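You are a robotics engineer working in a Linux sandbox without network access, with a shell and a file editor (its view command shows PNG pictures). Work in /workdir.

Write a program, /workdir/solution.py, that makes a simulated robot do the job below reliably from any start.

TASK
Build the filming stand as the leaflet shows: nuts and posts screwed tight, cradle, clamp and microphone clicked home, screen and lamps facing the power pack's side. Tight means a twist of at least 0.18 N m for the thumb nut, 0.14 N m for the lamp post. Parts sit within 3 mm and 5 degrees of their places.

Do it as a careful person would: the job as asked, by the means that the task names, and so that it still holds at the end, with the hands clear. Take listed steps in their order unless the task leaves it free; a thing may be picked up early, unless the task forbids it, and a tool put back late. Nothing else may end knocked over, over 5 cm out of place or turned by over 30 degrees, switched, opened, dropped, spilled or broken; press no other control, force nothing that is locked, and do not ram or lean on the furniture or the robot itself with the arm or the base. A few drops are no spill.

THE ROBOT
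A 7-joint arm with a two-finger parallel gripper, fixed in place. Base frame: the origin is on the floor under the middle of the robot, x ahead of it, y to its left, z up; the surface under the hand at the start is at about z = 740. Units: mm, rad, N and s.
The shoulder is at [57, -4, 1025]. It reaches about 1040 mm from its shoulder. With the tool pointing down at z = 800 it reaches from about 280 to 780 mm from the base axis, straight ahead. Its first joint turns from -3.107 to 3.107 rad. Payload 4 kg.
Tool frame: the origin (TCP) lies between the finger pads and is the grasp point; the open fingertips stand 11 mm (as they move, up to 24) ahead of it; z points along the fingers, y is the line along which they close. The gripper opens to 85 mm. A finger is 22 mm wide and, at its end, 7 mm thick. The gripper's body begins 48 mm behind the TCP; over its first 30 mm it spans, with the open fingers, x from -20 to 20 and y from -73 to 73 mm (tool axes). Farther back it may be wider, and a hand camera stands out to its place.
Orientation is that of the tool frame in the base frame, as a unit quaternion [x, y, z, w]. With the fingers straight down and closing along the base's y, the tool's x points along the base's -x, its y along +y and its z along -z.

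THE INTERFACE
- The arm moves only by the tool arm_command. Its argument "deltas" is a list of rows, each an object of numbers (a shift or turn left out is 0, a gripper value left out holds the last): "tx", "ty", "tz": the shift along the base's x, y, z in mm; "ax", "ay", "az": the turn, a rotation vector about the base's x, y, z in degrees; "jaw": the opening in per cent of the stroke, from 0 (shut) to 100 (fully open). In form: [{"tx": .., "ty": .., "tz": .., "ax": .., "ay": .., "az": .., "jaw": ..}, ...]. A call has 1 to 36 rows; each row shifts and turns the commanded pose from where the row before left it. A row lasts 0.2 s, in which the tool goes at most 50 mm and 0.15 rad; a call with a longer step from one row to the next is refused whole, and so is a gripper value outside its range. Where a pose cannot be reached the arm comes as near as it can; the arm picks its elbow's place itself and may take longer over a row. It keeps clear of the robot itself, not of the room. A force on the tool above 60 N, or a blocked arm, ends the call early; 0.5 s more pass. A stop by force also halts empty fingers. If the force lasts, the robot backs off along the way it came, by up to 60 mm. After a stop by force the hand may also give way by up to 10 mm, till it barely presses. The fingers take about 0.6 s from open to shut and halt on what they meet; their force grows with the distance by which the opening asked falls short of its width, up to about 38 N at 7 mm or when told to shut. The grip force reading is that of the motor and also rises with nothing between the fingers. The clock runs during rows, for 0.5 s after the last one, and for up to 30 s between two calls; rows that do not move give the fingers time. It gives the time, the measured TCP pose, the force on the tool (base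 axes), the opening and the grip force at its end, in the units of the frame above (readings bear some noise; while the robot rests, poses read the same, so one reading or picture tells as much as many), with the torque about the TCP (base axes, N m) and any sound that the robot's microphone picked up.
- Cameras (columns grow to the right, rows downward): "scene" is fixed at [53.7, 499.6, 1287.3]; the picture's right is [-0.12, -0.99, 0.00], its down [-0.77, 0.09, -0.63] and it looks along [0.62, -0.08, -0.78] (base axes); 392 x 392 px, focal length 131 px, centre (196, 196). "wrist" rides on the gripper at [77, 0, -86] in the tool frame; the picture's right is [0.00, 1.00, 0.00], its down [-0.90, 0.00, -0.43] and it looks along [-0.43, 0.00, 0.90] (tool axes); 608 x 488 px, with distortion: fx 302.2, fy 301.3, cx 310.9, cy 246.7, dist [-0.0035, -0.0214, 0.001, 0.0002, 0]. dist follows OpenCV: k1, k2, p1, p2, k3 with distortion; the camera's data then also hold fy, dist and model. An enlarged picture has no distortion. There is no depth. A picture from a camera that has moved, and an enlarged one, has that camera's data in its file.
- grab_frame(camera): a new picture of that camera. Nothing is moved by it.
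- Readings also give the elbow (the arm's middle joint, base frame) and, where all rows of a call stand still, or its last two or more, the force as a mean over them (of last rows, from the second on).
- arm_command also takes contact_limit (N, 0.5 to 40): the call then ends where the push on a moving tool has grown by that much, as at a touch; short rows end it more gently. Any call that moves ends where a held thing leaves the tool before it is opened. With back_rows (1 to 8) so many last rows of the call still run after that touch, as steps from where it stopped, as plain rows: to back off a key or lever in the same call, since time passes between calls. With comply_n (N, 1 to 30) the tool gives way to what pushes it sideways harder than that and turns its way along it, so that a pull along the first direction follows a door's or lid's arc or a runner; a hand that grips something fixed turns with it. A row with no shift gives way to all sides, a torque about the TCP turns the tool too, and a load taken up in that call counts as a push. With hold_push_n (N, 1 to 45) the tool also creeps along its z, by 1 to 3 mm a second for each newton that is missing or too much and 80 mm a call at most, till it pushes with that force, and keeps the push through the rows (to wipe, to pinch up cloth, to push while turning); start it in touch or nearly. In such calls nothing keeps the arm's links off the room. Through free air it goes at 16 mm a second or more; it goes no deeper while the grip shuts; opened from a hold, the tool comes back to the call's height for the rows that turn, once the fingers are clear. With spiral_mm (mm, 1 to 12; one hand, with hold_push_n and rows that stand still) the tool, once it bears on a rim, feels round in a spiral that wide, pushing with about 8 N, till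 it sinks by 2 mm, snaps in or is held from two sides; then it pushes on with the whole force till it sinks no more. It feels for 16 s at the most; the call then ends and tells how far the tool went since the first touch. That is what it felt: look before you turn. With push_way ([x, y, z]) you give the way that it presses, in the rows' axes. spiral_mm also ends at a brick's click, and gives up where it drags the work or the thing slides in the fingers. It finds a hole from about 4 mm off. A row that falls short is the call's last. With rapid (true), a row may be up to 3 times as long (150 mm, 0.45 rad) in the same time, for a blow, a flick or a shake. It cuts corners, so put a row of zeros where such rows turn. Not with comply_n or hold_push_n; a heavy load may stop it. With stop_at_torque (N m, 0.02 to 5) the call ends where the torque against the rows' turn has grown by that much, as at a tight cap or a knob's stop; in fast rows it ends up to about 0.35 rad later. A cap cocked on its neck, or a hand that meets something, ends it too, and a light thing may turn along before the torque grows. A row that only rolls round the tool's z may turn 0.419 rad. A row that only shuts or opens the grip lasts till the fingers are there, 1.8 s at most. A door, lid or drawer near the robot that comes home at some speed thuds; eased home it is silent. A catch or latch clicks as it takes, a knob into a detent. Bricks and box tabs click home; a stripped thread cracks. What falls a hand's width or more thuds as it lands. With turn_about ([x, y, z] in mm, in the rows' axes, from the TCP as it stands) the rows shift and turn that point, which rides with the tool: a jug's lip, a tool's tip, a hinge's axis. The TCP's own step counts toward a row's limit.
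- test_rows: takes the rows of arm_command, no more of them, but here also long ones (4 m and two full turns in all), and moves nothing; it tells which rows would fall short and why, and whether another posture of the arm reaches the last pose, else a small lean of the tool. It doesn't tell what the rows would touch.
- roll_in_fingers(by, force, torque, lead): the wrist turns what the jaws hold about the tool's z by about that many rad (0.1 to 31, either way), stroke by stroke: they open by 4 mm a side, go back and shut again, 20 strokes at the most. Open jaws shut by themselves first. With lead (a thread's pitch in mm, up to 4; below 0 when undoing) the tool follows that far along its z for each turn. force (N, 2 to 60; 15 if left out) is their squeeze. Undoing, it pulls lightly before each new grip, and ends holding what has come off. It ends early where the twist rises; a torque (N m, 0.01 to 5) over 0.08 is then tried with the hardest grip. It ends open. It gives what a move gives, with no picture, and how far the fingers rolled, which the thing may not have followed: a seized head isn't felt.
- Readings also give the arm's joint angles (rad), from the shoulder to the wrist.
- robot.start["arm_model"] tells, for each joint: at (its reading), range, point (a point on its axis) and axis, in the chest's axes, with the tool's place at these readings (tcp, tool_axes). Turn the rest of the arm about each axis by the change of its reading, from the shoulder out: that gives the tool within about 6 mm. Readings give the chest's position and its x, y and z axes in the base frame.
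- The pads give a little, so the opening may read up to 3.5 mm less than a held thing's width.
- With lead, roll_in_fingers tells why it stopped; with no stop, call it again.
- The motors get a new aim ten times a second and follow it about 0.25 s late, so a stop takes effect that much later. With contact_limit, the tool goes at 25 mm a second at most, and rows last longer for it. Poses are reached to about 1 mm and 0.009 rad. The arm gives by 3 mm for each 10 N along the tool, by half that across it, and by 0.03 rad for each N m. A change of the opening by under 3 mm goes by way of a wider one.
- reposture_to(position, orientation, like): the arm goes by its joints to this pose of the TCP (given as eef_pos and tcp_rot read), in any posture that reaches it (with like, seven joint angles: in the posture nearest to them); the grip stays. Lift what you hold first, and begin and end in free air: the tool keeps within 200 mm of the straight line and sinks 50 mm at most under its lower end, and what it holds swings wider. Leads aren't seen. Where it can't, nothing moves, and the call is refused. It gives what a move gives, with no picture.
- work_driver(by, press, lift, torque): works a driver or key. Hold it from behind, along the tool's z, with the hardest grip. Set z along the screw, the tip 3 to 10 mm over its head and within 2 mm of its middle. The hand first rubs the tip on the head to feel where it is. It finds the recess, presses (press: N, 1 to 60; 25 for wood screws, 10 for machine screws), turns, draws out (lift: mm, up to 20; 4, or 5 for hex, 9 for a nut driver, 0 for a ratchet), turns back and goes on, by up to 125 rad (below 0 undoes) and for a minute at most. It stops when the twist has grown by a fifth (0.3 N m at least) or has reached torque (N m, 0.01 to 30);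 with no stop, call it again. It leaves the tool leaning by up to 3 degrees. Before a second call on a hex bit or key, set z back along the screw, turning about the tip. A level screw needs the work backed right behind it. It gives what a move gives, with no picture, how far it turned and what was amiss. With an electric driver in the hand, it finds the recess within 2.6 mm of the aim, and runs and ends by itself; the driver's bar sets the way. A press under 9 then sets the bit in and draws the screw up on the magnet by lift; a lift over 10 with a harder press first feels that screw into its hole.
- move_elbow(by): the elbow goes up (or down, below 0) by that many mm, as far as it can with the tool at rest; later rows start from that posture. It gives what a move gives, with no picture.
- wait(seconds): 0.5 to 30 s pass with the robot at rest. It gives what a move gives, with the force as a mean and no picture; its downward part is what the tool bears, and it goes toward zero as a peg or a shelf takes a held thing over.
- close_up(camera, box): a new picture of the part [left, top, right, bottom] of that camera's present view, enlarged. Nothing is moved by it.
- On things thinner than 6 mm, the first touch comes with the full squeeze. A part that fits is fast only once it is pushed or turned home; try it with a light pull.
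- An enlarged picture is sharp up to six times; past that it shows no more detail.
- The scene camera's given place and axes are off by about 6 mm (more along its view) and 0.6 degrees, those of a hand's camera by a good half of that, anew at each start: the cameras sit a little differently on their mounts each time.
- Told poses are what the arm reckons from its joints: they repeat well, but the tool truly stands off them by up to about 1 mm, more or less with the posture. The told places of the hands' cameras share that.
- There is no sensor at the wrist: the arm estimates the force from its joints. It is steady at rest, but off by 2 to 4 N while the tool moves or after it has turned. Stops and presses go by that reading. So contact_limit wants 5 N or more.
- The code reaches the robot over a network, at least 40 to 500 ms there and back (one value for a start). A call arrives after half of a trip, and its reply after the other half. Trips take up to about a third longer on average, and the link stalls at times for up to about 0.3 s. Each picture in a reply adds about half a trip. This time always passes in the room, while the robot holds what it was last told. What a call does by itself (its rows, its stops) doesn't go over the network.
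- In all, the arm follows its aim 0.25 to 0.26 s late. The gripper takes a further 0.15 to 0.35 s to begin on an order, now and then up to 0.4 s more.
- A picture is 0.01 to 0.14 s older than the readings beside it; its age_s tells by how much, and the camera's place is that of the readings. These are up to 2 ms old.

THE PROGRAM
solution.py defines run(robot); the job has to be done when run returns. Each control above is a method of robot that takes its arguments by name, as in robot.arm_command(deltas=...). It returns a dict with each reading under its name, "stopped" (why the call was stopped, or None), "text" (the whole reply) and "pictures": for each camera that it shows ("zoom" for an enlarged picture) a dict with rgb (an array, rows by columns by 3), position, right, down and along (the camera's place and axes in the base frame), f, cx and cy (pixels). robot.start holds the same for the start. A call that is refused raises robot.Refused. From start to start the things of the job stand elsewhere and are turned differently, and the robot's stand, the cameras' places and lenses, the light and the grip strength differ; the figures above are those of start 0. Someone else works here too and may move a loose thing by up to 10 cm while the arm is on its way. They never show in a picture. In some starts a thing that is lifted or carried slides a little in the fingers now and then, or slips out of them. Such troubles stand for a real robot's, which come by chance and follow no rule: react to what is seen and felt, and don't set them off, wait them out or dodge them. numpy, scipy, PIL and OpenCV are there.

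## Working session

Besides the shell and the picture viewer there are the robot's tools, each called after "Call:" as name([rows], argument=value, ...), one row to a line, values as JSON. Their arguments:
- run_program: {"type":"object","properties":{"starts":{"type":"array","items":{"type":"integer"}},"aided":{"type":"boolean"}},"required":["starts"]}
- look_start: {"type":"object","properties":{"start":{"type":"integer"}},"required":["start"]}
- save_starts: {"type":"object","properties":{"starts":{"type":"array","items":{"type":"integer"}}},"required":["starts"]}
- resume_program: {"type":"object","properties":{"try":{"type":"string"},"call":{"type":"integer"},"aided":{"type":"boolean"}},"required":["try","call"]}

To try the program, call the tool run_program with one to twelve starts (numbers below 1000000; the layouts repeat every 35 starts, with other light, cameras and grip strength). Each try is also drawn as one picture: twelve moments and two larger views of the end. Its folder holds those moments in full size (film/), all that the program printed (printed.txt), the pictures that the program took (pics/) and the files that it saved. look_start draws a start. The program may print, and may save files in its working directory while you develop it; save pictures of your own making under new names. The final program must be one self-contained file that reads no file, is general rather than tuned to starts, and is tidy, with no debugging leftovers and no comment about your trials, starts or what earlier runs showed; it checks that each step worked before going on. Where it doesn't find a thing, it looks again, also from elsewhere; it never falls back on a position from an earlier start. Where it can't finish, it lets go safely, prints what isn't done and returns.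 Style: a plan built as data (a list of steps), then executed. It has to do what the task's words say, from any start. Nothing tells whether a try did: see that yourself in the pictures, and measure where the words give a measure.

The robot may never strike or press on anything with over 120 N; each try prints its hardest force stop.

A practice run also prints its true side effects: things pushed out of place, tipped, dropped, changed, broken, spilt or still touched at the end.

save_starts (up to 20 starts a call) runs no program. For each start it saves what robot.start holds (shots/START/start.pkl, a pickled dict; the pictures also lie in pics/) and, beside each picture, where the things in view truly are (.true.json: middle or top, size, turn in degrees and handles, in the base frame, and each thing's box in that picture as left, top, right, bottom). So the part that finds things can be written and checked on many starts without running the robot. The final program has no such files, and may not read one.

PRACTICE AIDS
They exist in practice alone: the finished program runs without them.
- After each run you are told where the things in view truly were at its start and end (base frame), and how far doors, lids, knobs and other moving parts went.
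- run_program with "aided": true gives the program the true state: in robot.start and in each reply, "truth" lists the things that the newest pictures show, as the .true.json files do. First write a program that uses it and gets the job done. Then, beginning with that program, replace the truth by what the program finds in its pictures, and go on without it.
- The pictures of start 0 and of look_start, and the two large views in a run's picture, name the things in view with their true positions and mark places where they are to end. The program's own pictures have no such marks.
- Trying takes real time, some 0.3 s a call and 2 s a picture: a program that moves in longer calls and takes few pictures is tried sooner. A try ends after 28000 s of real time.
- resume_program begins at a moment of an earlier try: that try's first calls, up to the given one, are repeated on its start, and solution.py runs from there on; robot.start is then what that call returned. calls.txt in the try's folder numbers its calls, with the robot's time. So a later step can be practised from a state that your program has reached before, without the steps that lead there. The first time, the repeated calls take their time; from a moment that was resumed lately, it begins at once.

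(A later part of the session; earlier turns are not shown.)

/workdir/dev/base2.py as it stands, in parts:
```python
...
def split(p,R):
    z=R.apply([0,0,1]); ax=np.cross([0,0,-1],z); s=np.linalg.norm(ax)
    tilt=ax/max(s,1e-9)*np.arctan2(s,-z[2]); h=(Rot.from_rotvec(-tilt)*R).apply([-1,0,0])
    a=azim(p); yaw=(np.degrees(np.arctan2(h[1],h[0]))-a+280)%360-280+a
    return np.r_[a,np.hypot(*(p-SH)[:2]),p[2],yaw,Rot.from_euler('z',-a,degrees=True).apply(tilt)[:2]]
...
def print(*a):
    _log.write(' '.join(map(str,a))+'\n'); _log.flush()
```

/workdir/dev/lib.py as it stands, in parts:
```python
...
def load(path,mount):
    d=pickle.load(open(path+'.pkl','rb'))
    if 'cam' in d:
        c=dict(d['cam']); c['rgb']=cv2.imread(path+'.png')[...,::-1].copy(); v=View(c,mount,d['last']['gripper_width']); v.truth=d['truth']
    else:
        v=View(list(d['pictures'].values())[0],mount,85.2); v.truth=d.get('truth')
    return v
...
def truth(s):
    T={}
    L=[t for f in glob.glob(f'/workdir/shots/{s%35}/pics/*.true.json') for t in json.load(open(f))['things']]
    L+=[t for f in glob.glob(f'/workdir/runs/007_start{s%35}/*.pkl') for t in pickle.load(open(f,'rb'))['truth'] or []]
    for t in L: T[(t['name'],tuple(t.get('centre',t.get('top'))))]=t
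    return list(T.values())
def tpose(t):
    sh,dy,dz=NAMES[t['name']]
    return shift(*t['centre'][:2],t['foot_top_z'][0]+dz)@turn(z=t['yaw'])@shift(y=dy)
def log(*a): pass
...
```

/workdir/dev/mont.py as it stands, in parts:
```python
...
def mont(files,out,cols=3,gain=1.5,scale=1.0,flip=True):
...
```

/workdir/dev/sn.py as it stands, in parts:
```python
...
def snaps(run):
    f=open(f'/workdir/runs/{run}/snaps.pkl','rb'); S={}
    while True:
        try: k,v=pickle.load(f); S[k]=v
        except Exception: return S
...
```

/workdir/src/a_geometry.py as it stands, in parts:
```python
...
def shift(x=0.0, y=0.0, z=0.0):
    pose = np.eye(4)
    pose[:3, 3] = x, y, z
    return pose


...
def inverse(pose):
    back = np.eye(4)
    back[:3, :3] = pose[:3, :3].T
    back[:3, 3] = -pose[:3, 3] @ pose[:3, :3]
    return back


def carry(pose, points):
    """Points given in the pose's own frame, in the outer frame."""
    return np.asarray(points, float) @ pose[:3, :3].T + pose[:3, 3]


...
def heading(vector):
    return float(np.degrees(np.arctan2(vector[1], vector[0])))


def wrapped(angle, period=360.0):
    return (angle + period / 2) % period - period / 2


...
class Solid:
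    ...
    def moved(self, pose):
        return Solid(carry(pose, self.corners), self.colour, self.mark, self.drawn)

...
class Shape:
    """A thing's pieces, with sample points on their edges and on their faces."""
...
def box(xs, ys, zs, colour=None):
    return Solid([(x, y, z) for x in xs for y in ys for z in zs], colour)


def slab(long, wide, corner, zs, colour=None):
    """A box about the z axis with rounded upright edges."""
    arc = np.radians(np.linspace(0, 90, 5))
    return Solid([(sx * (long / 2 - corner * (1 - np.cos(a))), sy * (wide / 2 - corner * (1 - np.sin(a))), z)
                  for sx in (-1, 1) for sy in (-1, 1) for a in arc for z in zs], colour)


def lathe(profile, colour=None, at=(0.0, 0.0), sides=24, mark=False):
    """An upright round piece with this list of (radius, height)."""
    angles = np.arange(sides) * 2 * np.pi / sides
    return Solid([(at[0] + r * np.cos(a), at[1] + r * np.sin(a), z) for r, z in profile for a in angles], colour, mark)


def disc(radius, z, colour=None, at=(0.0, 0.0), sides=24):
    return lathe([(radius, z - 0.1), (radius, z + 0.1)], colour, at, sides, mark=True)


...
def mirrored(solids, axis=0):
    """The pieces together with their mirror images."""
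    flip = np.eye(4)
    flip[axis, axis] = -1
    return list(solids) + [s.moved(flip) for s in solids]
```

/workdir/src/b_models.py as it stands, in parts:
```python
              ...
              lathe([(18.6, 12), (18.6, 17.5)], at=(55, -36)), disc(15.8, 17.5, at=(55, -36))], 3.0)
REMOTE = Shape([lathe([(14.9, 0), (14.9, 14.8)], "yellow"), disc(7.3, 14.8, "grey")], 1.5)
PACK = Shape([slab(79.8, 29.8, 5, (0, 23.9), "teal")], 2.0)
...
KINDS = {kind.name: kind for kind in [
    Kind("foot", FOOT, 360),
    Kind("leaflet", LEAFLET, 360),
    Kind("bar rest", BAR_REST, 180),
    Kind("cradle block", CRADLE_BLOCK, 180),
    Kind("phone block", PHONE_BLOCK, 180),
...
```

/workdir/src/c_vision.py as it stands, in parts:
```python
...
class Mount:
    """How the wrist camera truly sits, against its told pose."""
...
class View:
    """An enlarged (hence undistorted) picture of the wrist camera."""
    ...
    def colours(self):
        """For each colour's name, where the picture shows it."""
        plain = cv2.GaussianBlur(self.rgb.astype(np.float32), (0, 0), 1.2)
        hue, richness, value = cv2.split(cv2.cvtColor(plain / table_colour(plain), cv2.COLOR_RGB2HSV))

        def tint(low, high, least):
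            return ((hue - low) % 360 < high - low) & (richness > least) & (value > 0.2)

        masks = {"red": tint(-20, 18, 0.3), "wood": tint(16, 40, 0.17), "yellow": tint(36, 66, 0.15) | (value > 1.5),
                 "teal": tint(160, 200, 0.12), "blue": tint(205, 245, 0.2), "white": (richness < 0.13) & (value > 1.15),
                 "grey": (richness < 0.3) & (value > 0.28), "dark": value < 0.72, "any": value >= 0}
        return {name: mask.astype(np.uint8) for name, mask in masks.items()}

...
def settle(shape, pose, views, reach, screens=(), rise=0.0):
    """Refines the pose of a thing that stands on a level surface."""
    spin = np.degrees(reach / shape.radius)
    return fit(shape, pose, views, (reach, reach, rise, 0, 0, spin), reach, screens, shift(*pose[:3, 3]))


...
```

```bash
cd /workdir && cat dev/build.py dev/hooks.py dev/lib.py dev/par.py dev/sn.py dev/lg.sh dev/t9.py dev/t12.py; ls runs/010_start7 runs/010_start7/pics | head -40; ls runs/010_start7/pics | wc -l; head -30 runs/010_start7/calls.txt; ls runs/010_start33/pics runs/010_start19/pics
```

```text
"""build.py final | dev [RUN CALL] [extra.py]"""
import glob,sys,pickle,base64,re
src=''.join(open(f).read() for f in sorted(glob.glob('/workdir/src/*.py')))
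if sys.argv[1]=='final':
    out=[]
    for l in src.split('\n'):
        if l.endswith('#dev'): continue
        if l.endswith('#dedent'): l=l[4:-len('  #dedent')]
        out.append(l)
    src='\n'.join(out)
else:
    src+=open('/workdir/dev/hooks.py').read(); a=sys.argv[2:]
    extra=[x for x in a if x.endswith('.py')]; a=[x for x in a if x not in extra]
    if a:
        st=pickle.load(open(f'/workdir/runs/{a[0]}/states.pkl','rb'))[int(a[1])]
        src+=f'_STATE=_pk.loads(_b64.b64decode({base64.b64encode(pickle.dumps(st))!r}))\n'
    for e in extra: src+=open(e).read()
compile(src,'s','exec'); open('/workdir/solution.py','w').write(src)


# ---- development hooks
import pickle as _pk, base64 as _b64, time as _tm
np.set_printoptions(suppress=True, linewidth=250, precision=2)
_LOG = open("log.txt", "w"); _N = [0, 0.0]; _T0 = _tm.time()
def log(*a):
    _LOG.write(f"[{_N[0]} {_N[1]:.0f}] " + " ".join(f"{x:.2f}" if isinstance(x, float) else str(np.array(x)) if isinstance(x, tuple) and all(isinstance(y, float) for y in x) else str(x) for x in a) + "\n"); _LOG.flush()
def brief(p): return np.r_[p[:3, 3], heading(p[:3, 0]), angle_between(p[:3, 2], [0, 0, 1])].round(1)
def state(arm):
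    r = arm.reply
    extra = [l for l in r["text"].split("\n") if l.split(":")[0] not in ("time", "eef_pos", "tcp_rot", "force", "wrist_torque", "gripper_width", "finger_force", "joint angles", "elbow", "chest position", "chest axes")]
    return f"F{r['force']} T{r['wrist_torque']} w{r['gripper_width']} g{r['finger_force']} " + " | ".join(extra)
def snap(view, body, screens=()):
    im = np.clip(255 * (view.rgb[..., ::-1] / 255.) ** (1 / 1.5), 0, 255).astype(np.uint8).copy()
    t = Trace(view, *body, 1, [*view.fingers, *screens])
    if t.share:
        for p, h in zip(t.pixels, t.hits()): cv2.circle(im, tuple(np.round(p * 16).astype(int)), 16, (0, 255, 0) if h > .5 else (0, 0, 255), -1, cv2.LINE_AA, 4)
    view.n = getattr(view, "n", -1) + 1
    name = f"v{_N[0]}{'abcdefghijklmnopqrstuvwxyz'[view.n % 26]}"
    _SNAPS[name] = (cv2.imencode(".jpg", im[::-1, ::-1])[1].tobytes(), body[1], view.mount.pose, view.fingers[0][1], [k for k, v in KINDS.items() if v.shape is body[0]], [([k for k, v in KINDS.items() if v.shape is s], p) for s, p in screens])
    _pk.dump((name, _SNAPS.pop(name)), _SF); _SF.flush()
    return name
_SNAPS = {}; _SF = open("snaps.pkl", "wb"); _ST = {}
class Spy:
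    def __init__(s, r): s.r = r; s.start = r.start; s.Refused = r.Refused
    def __getattr__(s, n):
        def f(**k):
            _N[0] += 1
            rep = getattr(s.r, n)(**k); _N[1] = rep.get("time", _N[1])
            return rep
        return f
def save(b):
    T = b.scene.things
    _ST[_N[0]] = dict(mount=b.arm.mount.pose, offset=b.arm.offset, level=b.scene.level, lens={k: v for k, v in b.arm.lens.items() if k != "rgb"},
        things=[(t.kind.name, t.pose, T.index(t.holder) if t.holder in T else None, t.fitted) for t in T], built={k: T.index(v) for k, v in b.built.items()},
        reply={k: v for k, v in b.arm.reply.items() if k not in ("pictures", "truth")}, n=_N[0])
    _pk.dump(_ST, open("states.pkl", "wb")); log("SAVED", _N[0], "real", round(_tm.time() - _T0), "cpu", round(_tm.process_time()))
_STATE = None
def restore(b):
    if not _STATE: return False
    d = _STATE; b.arm.mount.pose = d["mount"]; b.arm.offset = d["offset"]; b.scene.level = d["level"]; b.arm.pose = b.arm.measured()
    T = b.scene.things = [Thing(KINDS[n], p, None, f) for n, p, h, f in d["things"]]
    for t, x in zip(T, d["things"]): t.holder = None if x[2] is None else T[x[2]]
    b.built = {k: T[i] for k, i in d["built"].items()}; _N[0] = d["n"]
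    return True
_Spy0 = Spy.__init__
def _spy_init(s, r):
    _Spy0(s, r)
    if _STATE: s.start = {**_STATE["reply"], "pictures": {"wrist": {**_STATE["lens"], "rgb": np.zeros((488, 608, 3), np.uint8)}}}
Spy.__init__ = _spy_init
import glob,pickle,json,os,sys,time
for _f in sorted(glob.glob('/workdir/src/[a-f]_*.py')): exec(compile(open(_f).read(),_f,'exec'))
np.set_printoptions(suppress=True,linewidth=200,precision=2)
sys.path.insert(0,'/workdir/dev')
from mont import mont
def load(path,mount):
    d=pickle.load(open(path+'.pkl','rb'))
    if 'cam' in d:
        c=dict(d['cam']); c['rgb']=cv2.imread(path+'.png')[...,::-1].copy(); v=View(c,mount,d['last']['gripper_width']); v.truth=d['truth']
    else:
        v=View(list(d['pictures'].values())[0],mount,85.2); v.truth=d.get('truth')
    return v
def draw(v,items,scale=2,fing=True):
    im=cv2.resize(v.rgb[...,::-1],None,fx=scale,fy=scale,interpolation=cv2.INTER_CUBIC)
    im=np.clip(255*(im/255.)**(1/1.6),0,255).astype(np.uint8)
    for sh,pose in items:
        t=Trace(v,sh,pose,1,v.fingers if fing else ())
        if not t.share: continue
        for p,h in zip(t.pixels,t.hits()):
            cv2.circle(im,tuple(np.round(((p+.5)*scale-.5)*16).astype(int)),16,(0,255,0) if h>.5 else (0,0,255),-1,cv2.LINE_AA,4)
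    return im[::-1,::-1].copy()
def tile(ims,cols,out='/workdir/pics/m.png'):
    h=max(i.shape[0] for i in ims); w=max(i.shape[1] for i in ims)
    ims=[cv2.copyMakeBorder(i,0,h-i.shape[0],0,w-i.shape[1],0) for i in ims]
    while len(ims)%cols: ims.append(ims[0]*0)
    cv2.imwrite(out,np.vstack([np.hstack(ims[i:i+cols]) for i in range(0,len(ims),cols)]))
def rect(v,frame,xs,ys,ppm,grid=10):
    X,Y=np.meshgrid(np.arange(xs[0],xs[1],1/ppm),np.arange(ys[1],ys[0],-1/ppm))
    px,_=v.project(carry(frame,np.stack([X,Y,0*X],-1)))
    im=cv2.remap(v.rgb[...,::-1],px.astype(np.float32),None,cv2.INTER_CUBIC)
    im=np.clip(255*(im/255.)**(1/1.7),0,255).astype(np.uint8)
    gx=np.arange(np.ceil(xs[0]/grid)*grid,xs[1],grid); gy=np.arange(np.ceil(ys[0]/grid)*grid,ys[1],grid)
    for x in gx:
        cv2.putText(im,f'{x:g}',(int((x-xs[0])*ppm)-8,10),0,0.35,(0,255,255))
        for y in gy: cv2.drawMarker(im,(int(round((x-xs[0])*ppm)),int(round((ys[1]-y)*ppm))),(255,255,0),cv2.MARKER_CROSS,4)
    for y in gy: cv2.putText(im,f'{y:g}',(0,int((ys[1]-y)*ppm)+4),0,0.35,(0,255,255))
    return im
def calib(items,mount,reach=5,fix=None):
    """items: [shape,pose,views,spread]"""
    n=len(items); strayed=np.zeros(6*n+6); spread=np.r_[np.hstack([i[3] for i in items]),4,4,4,.6,.6,.6]
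    for blur in blurs(reach)+[.3]:
        terms=[]
        for k,(sh,pose,views,_) in enumerate(items):
            for v in views:
                t=Trace(v,sh,pose,3*blur,v.fingers)
                if not t.share: continue
                L=np.zeros((len(t.points),6*n+6)); L[:,6*k:6*k+6]=leverage(t,pose); L[:,-6:]=-leverage(t,v.pose); terms.append((t,L))
        ch=solve(terms,spread,strayed,blur); strayed+=ch
        for k in range(n): items[k][1]=items[k][1]@nudge(ch[6*k:6*k+6])
        mount.pose=mount.pose@nudge(ch[-6:])
def vec(p): return np.r_[p[:3,3],rotation_vector(p)]
NAMES={'stand foot':(FOOT,0,0),'shutter remote':(REMOTE,0,0),'power pack':(PACK,0,0),'spacer tube':(SPACER,0,0),'cross bar':(BAR,0,0),'thumb nut':(NUT,0,0),'lamp post':(POST,0,0),'phone cradle':(CRADLE,0,7),'video lamp':(LAMP,2.8,0),'filming phone':(PHONE,0,0),'warm filter':(FILTER,0,0),'top clamp':(CLAMP,0,8),'microphone':(MICROPHONE,0,9),'foam windscreen':(WINDSCREEN,0,0)}
def truth(s):
    T={}
    L=[t for f in glob.glob(f'/workdir/shots/{s%35}/pics/*.true.json') for t in json.load(open(f))['things']]
    L+=[t for f in glob.glob(f'/workdir/runs/007_start{s%35}/*.pkl') for t in pickle.load(open(f,'rb'))['truth'] or []]
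    for t in L: T[(t['name'],tuple(t.get('centre',t.get('top'))))]=t
    return list(T.values())
def tpose(t):
    sh,dy,dz=NAMES[t['name']]
    return shift(*t['centre'][:2],t['foot_top_z'][0]+dz)@turn(z=t['yaw'])@shift(y=dy)
def log(*a): pass
def brief(p): return np.r_[p[:3, 3], heading(p[:3, 0]), angle_between(p[:3, 2], [0, 0, 1])].round(1)
def pic(run,n,mount,w=85.2):
    f=glob.glob(f'/workdir/runs/{run}/pics/{n:03d}_*.png')[0]; c=json.load(open(f[:-4]+'.json')); c['rgb']=cv2.imread(f)[...,::-1].copy()
    return View(c,mount,w)
exec(open('/workdir/dev/lib.py').read())
from scipy.spatial import cKDTree
import inspect
def ring_(ri,ro,z0,z1,at,n=16):
    out=[]
    for k in range(n):
        a=np.array([k,k+1])*2*np.pi/n
        out.append(Solid([(at[0]+r*np.cos(t),at[1]+r*np.sin(t),z) for r in (ri,ro) for t in a for z in (z0,z1)]))
    return out
def foot(L=230,W=130,c=12,h=12,rx=94,ry=28,rr=3.9,rh=71,px=-30,py=-36,pa=44,pb=19,pg=15,pt=2.5,ph=18,qx=55,qy=-36,qr=18.5,qi=16.5,qh=17):
    br=[s.moved(shift(px,py)) for s in mirrored(mirrored([box((pg,pa),(pb-pt,pb),(h,ph))],1)+[box((pa-pt,pa),(-pb,pb),(h,ph))])]
    return Shape([slab(L,W,c,(0,h))]+mirrored([lathe([(rr,h),(rr,rh-1),(rr-1,rh)],at=(rx,ry))])+br+[lathe([(qr,h),(qr,qh)],at=(qx,qy)),disc(qi,qh,at=(qx,qy))],2.5)
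def bar(L=326,W=30,c=8,h=8,sx=150,sr=3.5,sh=17,ox=94,orr=5,ix=40,ir=4.5):
    return Shape([slab(L,W,c,(0,h))]+mirrored([lathe([(sr,h),(sr,sh-1),(sr-1,sh)],at=(sx,0)),disc(orr,h,at=(ox,0)),disc(ir,h,at=(ix,0))]),3)
def lamp(L=54,W=24,c=3.5,h=48,xo=28,xi=25.7,y1=17,y2=21,y3=18.5,xf=21,xf2=27,rh=44,sh=3):
    return Shape([slab(L,W,c,(0,h)),box((-xo,xo),(-y2,-W/2),(0,sh))]+mirrored([box((xi,xo),(-y1,-W/2),(sh,rh)),box((xf,xf2),(-y2,-y3),(sh,rh))]),1.5)
def spacer(r=11,h=35,ri=5.5): return Shape([lathe([(r,0),(r,h)]),disc(ri,h)],1.5)
def nut(r=14,h=15,h0=5,ri=4,rb=9): return Shape([lathe([(r,h0),(r,h)],sides=12),lathe([(rb,0),(rb,h0)],sides=12),disc(ri,h,sides=12)],1.5)
def post(r=11.5,h=45,rp=4,h1=53,h2=55.6,rt=2.4): return Shape([lathe([(r,0),(r,h)],sides=12),lathe([(rp,h),(rp,h1),(rt,h2)])],1.5)
def remote(r=15,h=14.6,ri=7.5): return Shape([lathe([(r,0),(r,h)]),disc(ri,h)],1.5)
def foam(r=15,h1=24,h=31,rt=8): return Shape([lathe([(r,0),(r,h1),(rt,h)])],1.5)
def pack(L=80,W=30,c=5,h=24): return Shape([slab(L,W,c,(0,h))],2)
def clamp(L=50,W=16,c=2.5,h0=9,h1=14,r=8,h=23,ri=5.5,L2=49,W2=17,Wi=9):
    return Shape([slab(L,W,c,(h0,h1)),lathe([(r,h1),(r,h)]),disc(ri,h)]+mirrored([box((-L2/2,L2/2),(Wi/2,W2/2),(0,h0))],1),1.5)
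def mic(R=20,H=14,r=9.5,h1=36,r2=7.7,h2=50,h3=54,r3=5):
    return Shape([lathe([(R,0),(R,H)]),lathe([(r,H),(r,h1)]),lathe([(r2,h1),(r2,h2),(r3,h3)])],1.5)
def cradle(BL=176,BW=48,BH=12,bc=5,L=138,W=22,c=4,h=17,xo=66,xi=62,x0=54,yo=8.5,yi=5,H=57):
    return Shape([slab(BL,BW,bc,(0,BH)),slab(L,W,c,(BH,h))]+mirrored([box((xi,xo),(-yo,yo),(h,H))]+mirrored([box((x0,xo),(yi,yo),(h,H))],1)),2)
def phone(BL=150,BW=50,BH=6,bc=4,SL=134,SW=18,SH=20,L=122,T=8,H=57,c=8,dx=0,dy=0,lean=0):
    return Shape([slab(BL,BW,bc,(0,BH)),box((-SL/2,SL/2),(-SW/2,SW/2),(BH,SH)),slab(L,H,c,(-T/2,T/2)).moved(shift(dx,dy,6)@turn(x=lean)@shift(z=H/2)@turn(x=90))],2)
def filt(BL=160,BW=50,BH=6,bc=4,SL=62,SW=13,SH=20,sx=42,L=50,T=2.2,H=42,TL=22,TH=58,dx=0,dy=0,lean=0,dx2=0,dy2=0,lean2=0):
    f=[box((-L/2,L/2),(-T/2,T/2),(0,H)),box((-TL/2,TL/2),(-T/2,T/2),(H-1,TH))]
    return Shape([slab(BL,BW,bc,(0,BH))]+mirrored([box((sx-SL/2,sx+SL/2),(-SW/2,SW/2),(BH,SH))])+[s.moved(shift(-42+dx,dy,6)@turn(x=lean)) for s in f]+[s.moved(shift(42+dx2,dy2,6)@turn(x=lean2)) for s in f],2)
def pfit(fn,pose,views,spread=(3,3,0,0,0,3),reach=3,ps=1.0,init={},fixed=()):
    P={k:float(v.default) for k,v in inspect.signature(fn).parameters.items()}; P.update(init); names=[k for k in P if k not in fixed]
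    sp=np.r_[spread,[ps]*len(names)]; strayed=np.zeros(len(sp))
    for blur in blurs(reach)+[.2,.15]:
        sh=fn(**P); per=[fn(**{**P,k:P[k]+1e-3}) for k in names]; trees=[cKDTree(s.points) for s in per]
        terms=[]
        for v in views:
            t=Trace(v,sh,pose,3*blur,v.fingers)
            if not t.share: continue
            loc=carry(inverse(pose),t.points); cols=[]
            for s,tr in zip(per,trees):
                d,i=tr.query(loc); D=(s.points[i]-loc)/1e-3; D[d>5e-3]=0
                cols.append(((D@pose[:3,:3].T)*t.slopes).sum(1))
            terms.append((t,np.c_[leverage(t,pose),np.array(cols).T]))
        ch=solve(terms*3,sp,strayed,blur); strayed+=ch; pose=pose@nudge(ch[:6])
        for k,c in zip(names,ch[6:]): P[k]+=c
    return fn(**P),pose,{k:round(float(v),2) for k,v in P.items()}
"""sn.py RUN COLS SCALE names..."""
import sys,pickle,cv2,numpy as np,glob
def snaps(run):
    f=open(f'/workdir/runs/{run}/snaps.pkl','rb'); S={}
    while True:
        try: k,v=pickle.load(f); S[k]=v
        except Exception: return S
if __name__=='__main__':
    run=sys.argv[1]; S=snaps(run); cols=int(sys.argv[2]); sc=float(sys.argv[3]); ims=[]
    for n in sys.argv[4:]:
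        if 'start' in n: run=n; S=snaps(run); continue
        im=cv2.imdecode(np.frombuffer(S[n][0],np.uint8),1) if n in S else cv2.imread(glob.glob(f'/workdir/runs/{run}/pics/{int(n):03d}_*.png')[0])[::-1,::-1]
        im=cv2.resize(im,(int(608*sc),int(488*sc)),interpolation=cv2.INTER_AREA); cv2.putText(im,run[4:]+' '+n,(4,14),0,.45,(0,255,255)); ims.append(im)
    while len(ims)%cols: ims.append(ims[0]*0)
    cv2.imwrite('/workdir/pics/m.png',np.vstack([np.hstack(ims[i:i+cols]) for i in range(0,len(ims),cols)]))
#!/bin/bash
# lg.sh RUN PATTERN [width]
grep -E "$2" /workdir/runs/$1/log.txt | sed -E "s/(\| )?joints allow a turn about the tool's z of: \[[^]]*\]//; s/ +/ /g; s/\(the readings are from after the stop\)//g; s/the commanded pose is now the measured one//g" | cut -c1-${3:-260}
exec(open('/workdir/dev/lib.py').read())
M=pickle.load(open('dev/mounts.pkl','rb'))
def comb(a,*L): return Shape(a.solids+[s.moved(p) for b,p in L for s in b.solids],2.5)
K={'stand foot':(FOOT,0,360),'shutter remote':(REMOTE,0,0),'power pack':(PACK,0,180),'spacer tube':(SPACER,0,0),'cross bar':(BAR,11,180),'thumb nut':(NUT,0,0),'lamp post':(POST,0,0),'phone cradle':(comb(CRADLE_BLOCK,(CRADLE,shift(z=12))),0,180),'video lamp':(LAMP,0,360),'filming phone':(comb(PHONE_BLOCK,(PHONE,shift(z=6))),0,180),'warm filter':(comb(FILTER_BLOCK,(FILTER,shift(42,0,6)),(FILTER,shift(-42,0,6))),0,180),'top clamp':(CLAMP,8,180),'microphone':(comb(PUCK,(MICROPHONE,shift(z=14))),0,0),'foam windscreen':(WINDSCREEN,0,0)}
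for s in map(int,sys.argv[1:]):
    m=Mount(); m.pose=M[s]; V=[load(f'runs/007_start{s}/s{n}',m) for n in range(8)]
    for v in V: m.note_table(v.rgb)
    T=truth(s); line=[]
    for n,(sh,z,per) in K.items():
        t0=time.time()
        C=[(v,p) for v in V for p in candidates(sh,shift(z=740+z),per,v,v.pose[:3,3],400,3)]
        t1=time.time(); R=[]
        for v,p in C:
            p=settle(sh,p,[v],max(3,sh.radius/14))
            if likeness(sh,p,[v])<0.25 or any(length(difference(p,q)*[1,1,1,0,0,per==360])<2 for _,q in R): continue
            W=[w for w in V if w.shows(carry(p,sh.middle[None]))[0]]
            p=settle(sh,p,W,2); R.append((likeness(sh,p,W),p))
        tp=[tpose(t)[:2,3] for t in T if t['name']==n]
        if n=='warm filter' and tp: tp=[np.mean(tp,0)]
        good=[max([0]+[sc for sc,p in R if length(p[:2,3]-q)<5]) for q in tp]
        bad=sorted([round(sc,2) for sc,p in R if all(length(p[:2,3]-q)>=5 for q in tp)])[::-1][:1]
        line.append(f'{n.split()[-1]} {np.round(good,2)}{bad}'+(f' ({t1-t0:.0f}+{time.time()-t1:.0f}s)' if s==0 else ''))
    print(s,'; '.join(line),flush=True)
exec(open('/workdir/dev/par.py').read())
for s in range(40):
    st=pickle.load(open(f'shots/{s}/start.pkl','rb')); c=st['pictures']['scene']; q=st['joint angles']
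    b=[t for t in truth(s) if t['name']=='cross bar'][0]; d=np.array(b['centre'])-c['position']; z=d@c['along']
    print(s,(np.array([d@c['right'],d@c['down']])/z*c['f']).round(),round(z),np.round(q,1) if q[1]<0 or s>34 or s<2 or q[5]<0 else '',end=' | ')
print()
def foot2(rr=3.85,rh=71,px=-30,py=-36,pa=44.2,pb=19.2,pg=15,pt=3.4,ph=20,pl=18,qx=55,qy=-36,qr=18.6,qi=15.8,qh=19,ql=18,h=14,L=230,W=130,c=12):
    br=[s.moved(shift(px,py)) for s in mirrored(mirrored([box((pg,pa),(pb-pt,pb),(h,ph))],1)+[box((pa-pt,pa),(-pb,pb),(h,ph))])]
    return Shape([slab(L,W,c,(0,h))]+mirrored([lathe([(rr,h),(rr,rh-1),(rr-1,rh)],at=(94,28))])+br+[lathe([(qr,h),(qr,qh)],at=(qx,qy)),disc(qi,qh,at=(qx,qy))],2.5)
for run,V,PV,p in (('7',lambda m:[pic('010_start7',n,m) for n in (6,9,11)],lambda m:[pic('010_start7',n,m) for n in (7,12)],shift(412.4,326.3,740)@turn(z=-45)),
    ('0',lambda m:[load(f'runs/007_start0/c{n}',m) for n in range(3)]+[load(f'runs/006_start0/foot_{n}',m) for n in range(3)],lambda m:[load('runs/009_start0/g100',m)],shift(413,325.6,740)@turn(z=-45))):
    m=Mount(); V=V(m); S=[(PAD,q,[v],(.1,.1,.2,0,0,0),[(LINKS,q2) for _,q2 in v.fingers]) for v in PV(m) for _,q in v.fingers]; sh=foot2(); P={}
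    for r in (8,2,1):
        p=calibrate(m,[(sh,p,V,(8,8,3,0,0,3),())]+S,r)[0]; print(vec(m.pose),brief(p))
        if r<8: sh,p,P=pfit(foot2,p,V,reach=1,init=P); print(P)
    if run=='7': tile([rect(v,p@shift(z=20),(-80,80),(-70,-10),8,5) for v in V],1)
m=Mount()
for run,n in (('010_start33',4),('010_start19',2)):
    v=pic(run,n,m); print(table_colour(v.rgb.astype(np.float32)))
    for p in candidates(FOOT,shift(z=740),360,v,v.tool[:3,3],260,3):
        p=settle(FOOT,p,[v],10); print(brief(p),edge_match(FOOT,p,v),likeness(FOOT,p,[v]))
mont(['runs/010_start33/pics/004_zoom.png','runs/010_start19/pics/002_zoom.png'],'pics/m1.png',2,1,0.7)
runs/010_start7:
calls.txt
film
film.png
log.txt
pics
printed.txt
snaps.pkl
solution.py
states.pkl

runs/010_start7/pics:
000_scene.json
000_scene.png
000_wrist.json
000_wrist.png
002_zoom.json
002_zoom.png
005_zoom.json
005_zoom.png
007_zoom.json
007_zoom.png
008_zoom.json
008_zoom.png
011_zoom.json
011_zoom.png
013_zoom.json
013_zoom.png
014_zoom.json
014_zoom.png
017_zoom.json
017_zoom.png
019_zoom.json
019_zoom.png
021_zoom.json
021_zoom.png
024_zoom.json
024_zoom.png
027_zoom.json
027_zoom.png
350
1 2.1 s arm_command
2 2.2 s close_up
3 7.8 s arm_command
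4 7.9 s close_up
5 12.2 s arm_command
6 12.3 s close_up
7 12.4 s close_up
8 15.9 s arm_command
9 15.9 s close_up
10 19.4 s arm_command
11 19.4 s close_up
12 19.6 s close_up
13 23.6 s arm_command
14 23.6 s close_up
15 25.9 s arm_command
16 25.9 s close_up
17 28.5 s arm_command
18 28.6 s close_up
19 31.2 s arm_command
20 31.2 s close_up
21 33.6 s arm_command
22 33.7 s close_up
23 36.0 s arm_command
24 36.1 s close_up
25 38.4 s arm_command
26 38.4 s close_up
27 40.7 s arm_command
28 40.7 s close_up
29 74.1 s arm_command
30 74.2 s close_up
runs/010_start19/pics:
000_scene.json
000_scene.png
000_wrist.json
000_wrist.png
002_zoom.json
002_zoom.png
005_zoom.json
005_zoom.png

runs/010_start33/pics:
000_scene.json
000_scene.png
000_wrist.json
000_wrist.png
002_zoom.json
002_zoom.png
005_zoom.json
005_zoom.png
008_zoom.json
008_zoom.png
011_zoom.json
011_zoom.png
014_zoom.json
014_zoom.png
018_zoom.json
018_zoom.png
021_zoom.json
021_zoom.png
024_zoom.json
024_zoom.png
```

View /workdir/start0/pics/000_scene.png

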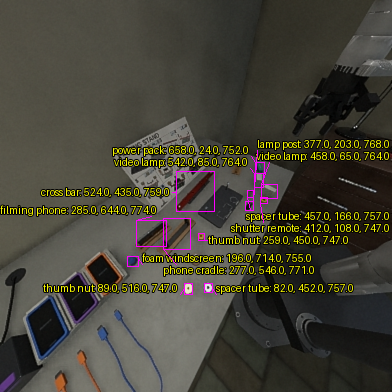

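```bash
cd /workdir && python3 - <<'E'
import re
s=open('dev/lib.py').read()
s=s[:s.index('def pic(')]+'''def picfile(run,n):
    calls=[int(l.split()[0]) for l in open(f'/workdir/runs/{run}/calls.txt') if 'close_up' in l]
    F=sorted(glob.glob(f'/workdir/runs/{run}/pics/*_zoom.png'),key=lambda f:int(os.path.basename(f).split('_')[0]))
    return F[calls[-len(F):].index(n)]
def pic(run,n,mount,w=85.2):
    f=picfile(run,n); c=json.load(open(f[:-4]+'.json')); c['rgb']=cv2.imread(f)[...,::-1].copy()
    return View(c,mount,w)
'''
open('dev/lib.py','w').write(s)
s=open('dev/t12.py').read()
s=s.replace("mont(['runs/010_start33/pics/004_zoom.png','runs/010_start19/pics/002_zoom.png']","mont([picfile('010_start33',4),picfile('010_start19',2)]")
open('dev/t12.py','w').write(s)
E
export OMP_NUM_THREADS=1 OPENBLAS_NUM_THREADS=1; time python3 dev/t12.py; cat dev/mont.py
```

```text
0 [ 1. -7.] 709 [-0.7  0.4 -1.3  1.5  0.4  1.5  2.5] | 1 [-14.   4.] 798 [-0.5  0.5 -1.2  1.4  0.5  1.6  2.5] | 2 [-17.  17.] 1130  | 3 [-29.  63.] 646  | 4 [-17. -26.] 708  | 5 [-7. 16.] 752  | 6 [-26.  -7.] 929  | 7 [13.  3.] 824  | 8 [-61.  51.] 666  | 9 [-13.  -6.] 1204  | 10 [-25.  46.] 659  | 11 [-5. -5.] 904  | 12 [36. 24.] 1147  | 13 [-35. -12.] 825  | 14 [ 1. -4.] 1166  | 15 [-63. -23.] 811  | 16 [-34.  51.] 655  | 17 [ 27. -33.] 1014  | 18 [-22.  -3.] 1003  | 19 [-1. -2.] 999 [ 2.1 -0.9  1.3  1.6  0.8  1.7  2.4] | 20 [ 49. -29.] 965  | 21 [-13. -26.] 1105  | 22 [-40.  -9.] 602  | 23 [ 24. -14.] 919  | 24 [-26. -12.] 835  | 25 [-19. -26.] 596  | 26 [-20.   8.] 712  | 27 [ 20. -17.] 848  | 28 [24.  5.] 907  | 29 [13. -7.] 955  | 30 [ 6. -3.] 935  | 31 [39. 17.] 998  | 32 [28. 48.] 1148  | 33 [-57.  34.] 675  | 34 [-12. -20.] 1335  | 35 [ 2. -9.] 859 [-0.1  0.3 -0.7  1.6  0.2  1.3  2.5] | 36 [-88.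   2.] 732 [1.3 0.4 0.  1.6 0.  1.2 1.8] | 37 [-24.  18.] 523 [ 1.2  0.4 -0.   1.6  0.   1.2  1.9] | 38 [-29.  63.] 477 [ 1.6  0.4  0.1  1.3 -0.   1.4  1.6] | 39 [-36.   0.] 693 [ 0.9  0.2 -0.   1.5  0.   1.4  2.2] | 
[-4.69 -2.14 -5.67  0.06  0.01  0.35] [412.4 326.3 739.1 -45.1   0. ]
[-4.66 -2.15 -5.67  0.06  0.    0.36] [412.4 326.3 739.1 -45.1   0. ]
{'rr': 3.63, 'rh': 71.61, 'px': -29.97, 'py': -36.23, 'pa': 43.67, 'pb': 18.67, 'pg': 14.85, 'pt': 2.75, 'ph': 19.58, 'pl': 18.0, 'qx': 54.75, 'qy': -36.11, 'qr': 18.51, 'qi': 15.96, 'qh': 19.05, 'ql': 18.0, 'h': 14.26, 'L': 229.96, 'W': 129.83, 'c': 11.92}
[-4.68 -2.16 -5.66  0.05  0.01  0.36] [412.5 326.3 739.1 -45.1   0. ]
{'rr': 3.62, 'rh': 71.72, 'px': -29.96, 'py': -36.24, 'pa': 43.65, 'pb': 18.67, 'pg': 14.82, 'pt': 2.71, 'ph': 19.6, 'pl': 18.0, 'qx': 54.73, 'qy': -36.1, 'qr': 18.49, 'qi': 15.96, 'qh': 19.13, 'ql': 18.0, 'h': 14.39, 'L': 229.83, 'W': 129.75, 'c': 11.9}
[ 0.64 -3.38  3.58  0.38  0.14 -0.28] [413.  325.6 739.7 -45.1   0. ]
[ 0.62 -3.38  3.59  0.38  0.15 -0.29] [413.  325.6 739.7 -45.1   0. ]
{'rr': 3.82, 'rh': 71.76, 'px': -29.93, 'py': -35.93, 'pa': 43.49, 'pb': 18.34, 'pg': 14.96, 'pt': 2.86, 'ph': 20.2, 'pl': 18.0, 'qx': 54.98, 'qy': -36.06, 'qr': 18.33, 'qi': 15.44, 'qh': 18.49, 'ql': 18.0, 'h': 14.35, 'L': 229.85, 'W': 129.69, 'c': 11.85}
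[ 0.68 -3.4   3.66  0.34  0.14 -0.27] [413.  325.6 739.7 -45.1   0. ]
{'rr': 3.8, 'rh': 71.81, 'px': -29.8, 'py': -35.78, 'pa': 43.38, 'pb': 18.03, 'pg': 14.98, 'pt': 2.72, 'ph': 19.5, 'pl': 18.0, 'qx': 54.94, 'qy': -35.97, 'qr': 18.32, 'qi': 15.43, 'qh': 18.6, 'ql': 18.0, 'h': 14.48, 'L': 229.66, 'W': 129.54, 'c': 11.8}
[121. 118. 110.]
[377.6 361.1 740.  -45.2   0. ] (0.5833253726873268, np.float64(1.0)) 0.3756596047944925
[661.3 491.8 740.  -48.7   0. ] (0.25863402424717635, np.float64(0.7792056074766355)) 0.060244932738477815
[446.1 342.6 740.   37.    0. ] (0.06883316249512972, np.float64(1.0)) 0.037571678333881385
[121. 118. 107.]
[ 740.6   74.   740.  -101.     0. ] (0.26925361362715966, np.float64(0.9801401869158879)) 0.07076541263418899
[702.2  -6.3 740.   57.4   0. ] (0.1741707890047975, np.float64(1.0)) 0.04483059369281308
[666.4  48.  740.   64.7   0. ] (0.14833540740165868, np.float64(1.0)) 0.03981980423291808
import sys,cv2,numpy as np,glob
def mont(files,out,cols=3,gain=1.5,scale=1.0,flip=True):
    ims=[]
    for f in files:
        im=cv2.imread(f) if isinstance(f,str) else f
        if flip: im=im[::-1,::-1]
        c=np.zeros((488,608,3),np.uint8); s=min(608/im.shape[1],488/im.shape[0],1); im=cv2.resize(im,None,fx=s,fy=s,interpolation=cv2.INTER_AREA)[:488,:608]
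        c[:im.shape[0],:im.shape[1]]=np.clip(255*(im/255.)**(1/gain),0,255)
        c=cv2.resize(c,None,fx=scale,fy=scale,interpolation=cv2.INTER_AREA)
        if isinstance(f,str): cv2.putText(c,'/'.join(f.replace('runs/','').replace('pics/','').split('/')[-2:])[-44:-4],(4,14),0,0.45,(0,255,255),1)
        ims.append(c)
    while len(ims)%cols: ims.append(ims[0]*0)
    cv2.imwrite(out,np.vstack([np.hstack(ims[i:i+cols]) for i in range(0,len(ims),cols)]))
if __name__=='__main__':
    mont(sys.argv[3:],'/workdir/pics/m.png',int(sys.argv[1]),scale=float(sys.argv[2]))
real	0m40.030s
user	0m39.214s
sys	0m0.394s
```

View /workdir/pics/m1.png

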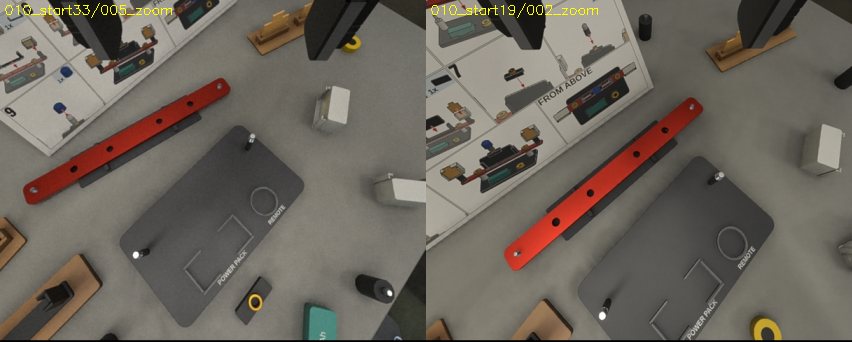

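```bash
cd /workdir && export OMP_NUM_THREADS=1 OPENBLAS_NUM_THREADS=1; python3 - <<'E'
s=open('src/b_models.py').read()
a=s.index('FOOT = '); b=s.index('REMOTE = ')
s=s[:a]+'''FOOT = Shape([slab(229.8, 129.8, 12, (0, 14), "plain"),
              *mirrored([lathe([(3.8, 14), (3.8, 70.7), (2.8, 71.7)], at=(94, 28))]),
              *[s.moved(shift(-30, -36)) for s in mirrored([*mirrored([box((15, 43.5), (15.7, 18.5), (14, 19.6))], 1),
                                                           box((40.7, 43.5), (-18.5, 18.5), (14, 19.6))])],
              lathe([(18.4, 14), (18.4, 18.8)], at=(55, -36)), disc(15.7, 18.8, at=(55, -36))], 3.0)
'''+s[b:]
open('src/b_models.py','w').write(s)
s=open('src/c_vision.py').read()
s=s.replace('"dark": value < 0.72, "any"','"dark": value < 0.72, "plain": richness < 0.3, "any"')
open('src/c_vision.py','w').write(s)
E
cat > dev/t13.py <<'E'
exec(open('/workdir/dev/lib.py').read())
from sn import snaps
for s in range(40):
    st=pickle.load(open(f'shots/{s}/start.pkl','rb'))
    f=[t for t in truth(s) if t['name']=='stand foot']
    if f: print(s,carry(inverse(tpose(f[0])),st['eef_pos']).round().astype(int),end=' ')
print()
S=snaps('010_start7'); L=open('runs/010_start7/log.txt').read().split('STEP')[1:]
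import re
for blk in L:
    names=re.findall(r'measure .* (v\d+[a-z])\n',blk); kind=None
    names=[n for n in names if S[n][4] and not any(w in S[n][4][0] for w in ('block','rest'))][:3]
    m=Mount(); m.pose=S[names[0]][2]; V=[]
    for n in names:
        v=pic('010_start7',int(n[1:-1]),m); w=2*abs((inverse(v.tool)@S[n][3])[1,3]); V.append(pic('010_start7',int(n[1:-1]),m,w))
    k=KINDS[S[n][4][0]]; p=S[n][1]; scr=[(KINDS[a[0]].shape,b) for a,b in S[n][5] if a]
    T=inverse(V[2].tool)[:3,:3]
    print(k.name.ljust(11),p[:2,3].round(),'single',[(T@(S[n][1]-p)[:3,3])[:2].round(2).tolist() for n in names[:2]],'roll',round(wrapped(heading(V[0].tool[:3,0])-heading(V[2].tool[:3,0]))),'dz',*[round(settle(k.shape,p,[V[i] for i in I],1.5,scr,3)[2,3]-p[2,3],2) for I in ([1,2],[0,2],[0,1,2],[2])])
E
python3 dev/t13.py
```

```text
2 [ 206 -178  258] 6 [-235  -62  347] 9 [ -44 -112  265] 11 [ -79 -118  247] 14 [245 -73 344] 16 [ 253 -201  281] 21 [201  64 240] 37 [-172 -142  242] 
remote      [627. 397.] single [[-0.77, 0.21], [-0.17, 0.04]] roll -156 dz -1.61 -0.86 -0.89 -1.92
power pack  [604.  56.] single [[-0.28, -0.21], [-0.06, -0.06]] roll 23 dz -1.57 -1.63 -1.65 -1.52
spacer      [188. 335.] single [[-1.07, -0.53], [-0.43, -0.05]] roll 83 dz -2.18 -1.67 -1.61 -2.03
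spacer      [ 91. 588.] single [[-0.47, 0.1], [0.2, -0.06]] roll -7 dz -1.29 -1.3 -1.46 -1.56
cross bar   [505. 418.] single [[-0.19, -0.23], [0.17, 0.15]] roll 103 dz -1.2 -1.32 -1.33 -1.18
thumb nut   [ 95. 443.] single [[-1.36, -0.13], [-0.32, -0.14]] roll 99 dz -1.87 -1.67 -1.66 -1.75
thumb nut   [100. 516.] single [[-0.4, 0.12], [-0.23, -0.01]] roll -32 dz -1.56 -1.28 -1.36 -1.67
lamp post   [400. 105.] single [[-0.51, 0.22], [-0.24, 0.05]] roll -22 dz -1.26 -1.31 -1.3 -1.29
lamp post   [268. 319.] single [[-0.96, 0.45], [-0.33, 0.1]] roll -127 dz -1.59 -1.16 -1.14 -1.52
cradle      [243. 563.] single [[-0.53, 0.05], [-0.08, -0.06]] roll 175 dz -1.16 -1.69 -1.41 -1.43
lamp        [531. 137.] single [[-1.15, -0.22], [-0.7, -0.42]] roll 28 dz -2.16 -2.12 -2.11 -1.86
lamp        [303. 231.] single [[-0.74, 1.03], [0.02, 0.38]] roll -85 dz -1.77 -1.43 -1.55 -1.71
filter      [737. 164.] single [[-1.67, 1.49], [-0.49, 0.32]] roll -124 dz -1.24 -1.75 -1.04 -1.1
filter      [656. 184.] single [[-1.67, 1.0], [-0.41, 0.34]] roll 102 dz -1.48 0.55 -1.09 -0.2
phone       [312. 653.] single [[-3.21, 0.7], [-1.31, 0.48]] roll -136 dz 1.16 -5.05 -5.47 1.34
clamp       [397. 185.] single [[-0.74, -0.07], [-0.44, 0.05]] roll -78 dz -1.39 -0.94 -0.97 -1.24
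microphone  [164. 469.] single [[-0.96, -0.54], [-0.35, -0.16]] roll 90 dz -1.37 -1.36 -1.3 -1.38
windscreen  [ 85. 384.] single [[-0.75, 0.15], [-0.63, -0.44]] roll -4 dz -1.65 -1.57 -1.65 -1.19
```

```bash
cd /workdir && export OMP_NUM_THREADS=1 OPENBLAS_NUM_THREADS=1; sed -n '/STEP phone/,/STEP microphone/p' runs/010_start7/log.txt | grep -E "measure|hold" | sed -E 's/ +/ /g' | cut -c1-150; python3 dev/sn.py 010_start7 3 0.8 $(sed -n '/STEP phone/,/STEP clamp/p' runs/010_start7/log.txt | grep -E "measure phone \[|hold" | grep -oE "v[0-9]+[a-z]" | sed -n '1p;2p;4p;5p;7p;9p')
```

```text
[329 821] measure phone block [ 0.16 0.8 -0. 0. -0. -0.31] 0.73 0.86 v329a
[329 821] measure phone [ 0.62 0.09 -0. 0. -0. -0.03] 0.70 0.70 v329b
[332 828] measure phone [-1.38 1.33 0. -0. 0. -0.02] 0.83 0.70 v332a
[334 831] measure phone [-1.2 0.7 0. -0. -0. 0.87] 0.75 0.93 v334a
[336 833] measure phone [ 0.26 -1.53 0. 0. -0. -0.86] 0.82 0.82 v336a
[338 835] hold [-0.43 -0. 0.09 0.02 -0.36 0.14] [0.84 0.89] [0.87 0.89] v338a
[340 842] hold [ 0.62 1.04 -0.51 -0.17 1.72 0.1 ] [0.71 0.89] [0.8 0.78] v340a
[340 842] measure cradle [ 0.83 -0.75 -0. 0. 0. 0.29] 0.78 0.60 v340b
[342 844] hold [ 0.1 -0.01 -0.43 -0. 0.46 -0.12] [0.81 0.78] [0.82 0.78] v342a
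[342 844] measure cradle [-0.24 0.17 -0. 0. 0. -0.04] 0.73 0.56 v342b
[345 868] hold [ 0.86 -0.15 -1. 0.17 1.07 -0.07] [0.79 0.78] [0.81 0.78] v345a
[345 868] measure cradle [ 0.49 1.05 -0. 0. 0. -0.3 ] 0.64 0.57 v345b
[348 873] measure phone [ 5.23 -4.9 5.69 -0. 0. 0.13] 0.88 1.00 v348a
[351 876] measure clamp [ 0.38 0.11 -0. 0. 0. 0.5 ] 0.73 1.00 v351a
[354 881] measure clamp [ 0.32 -0.03 -0. 0. -0. -0.09] 0.86 1.00 v354a
[356 884] measure clamp [ 0.41 0.18 -0. 0. -0. 0.11] 0.79 1.00 v356a
[358 886] measure clamp [-0.37 0.29 -0. 0. -0. -0.24] 0.72 0.91 v358a
[360 888] hold [-0.44 0.01 0.54 0.06 0.05 0.03] [0.77 0.91] [0.8 0.91] v360a
[362 893] hold [-0.32 0. 0.32 0.07 -0.17 0.05] [0.77 0.91] [0.79 0.9 ] v362a
[362 893] measure phone [-0.28 -0.28 0. -0. 0. -0.31] 0.95 0.23 v362b
[364 895] hold [-0.08 0.02 0.13 0.06 0.05 -0.03] [0.77 0.9 ] [0.77 0.88] v364a
[364 895] measure phone [0.29 1.18 0. 0. 0. 2.52] 0.59 0.25 v364b
[366 903] spiral stopped in row 8: it sank and bears again, or is held from two sides; the commanded pose is now the measured one height -5.65 F[0.2, 
[367 903] hold [-0.09 0.01 0.08 0.06 -0.26 0.04] [0.77 0.88] [0.77 0.88] v367a
[367 903] measure phone [-0.52 -0.57 0. 0. -0. -1.27] 0.52 0.35 v367b
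[370 906] measure clamp [-0.5 0.82 -5.41 0. -0. -0.13] 0.88 0.91 v370a
```

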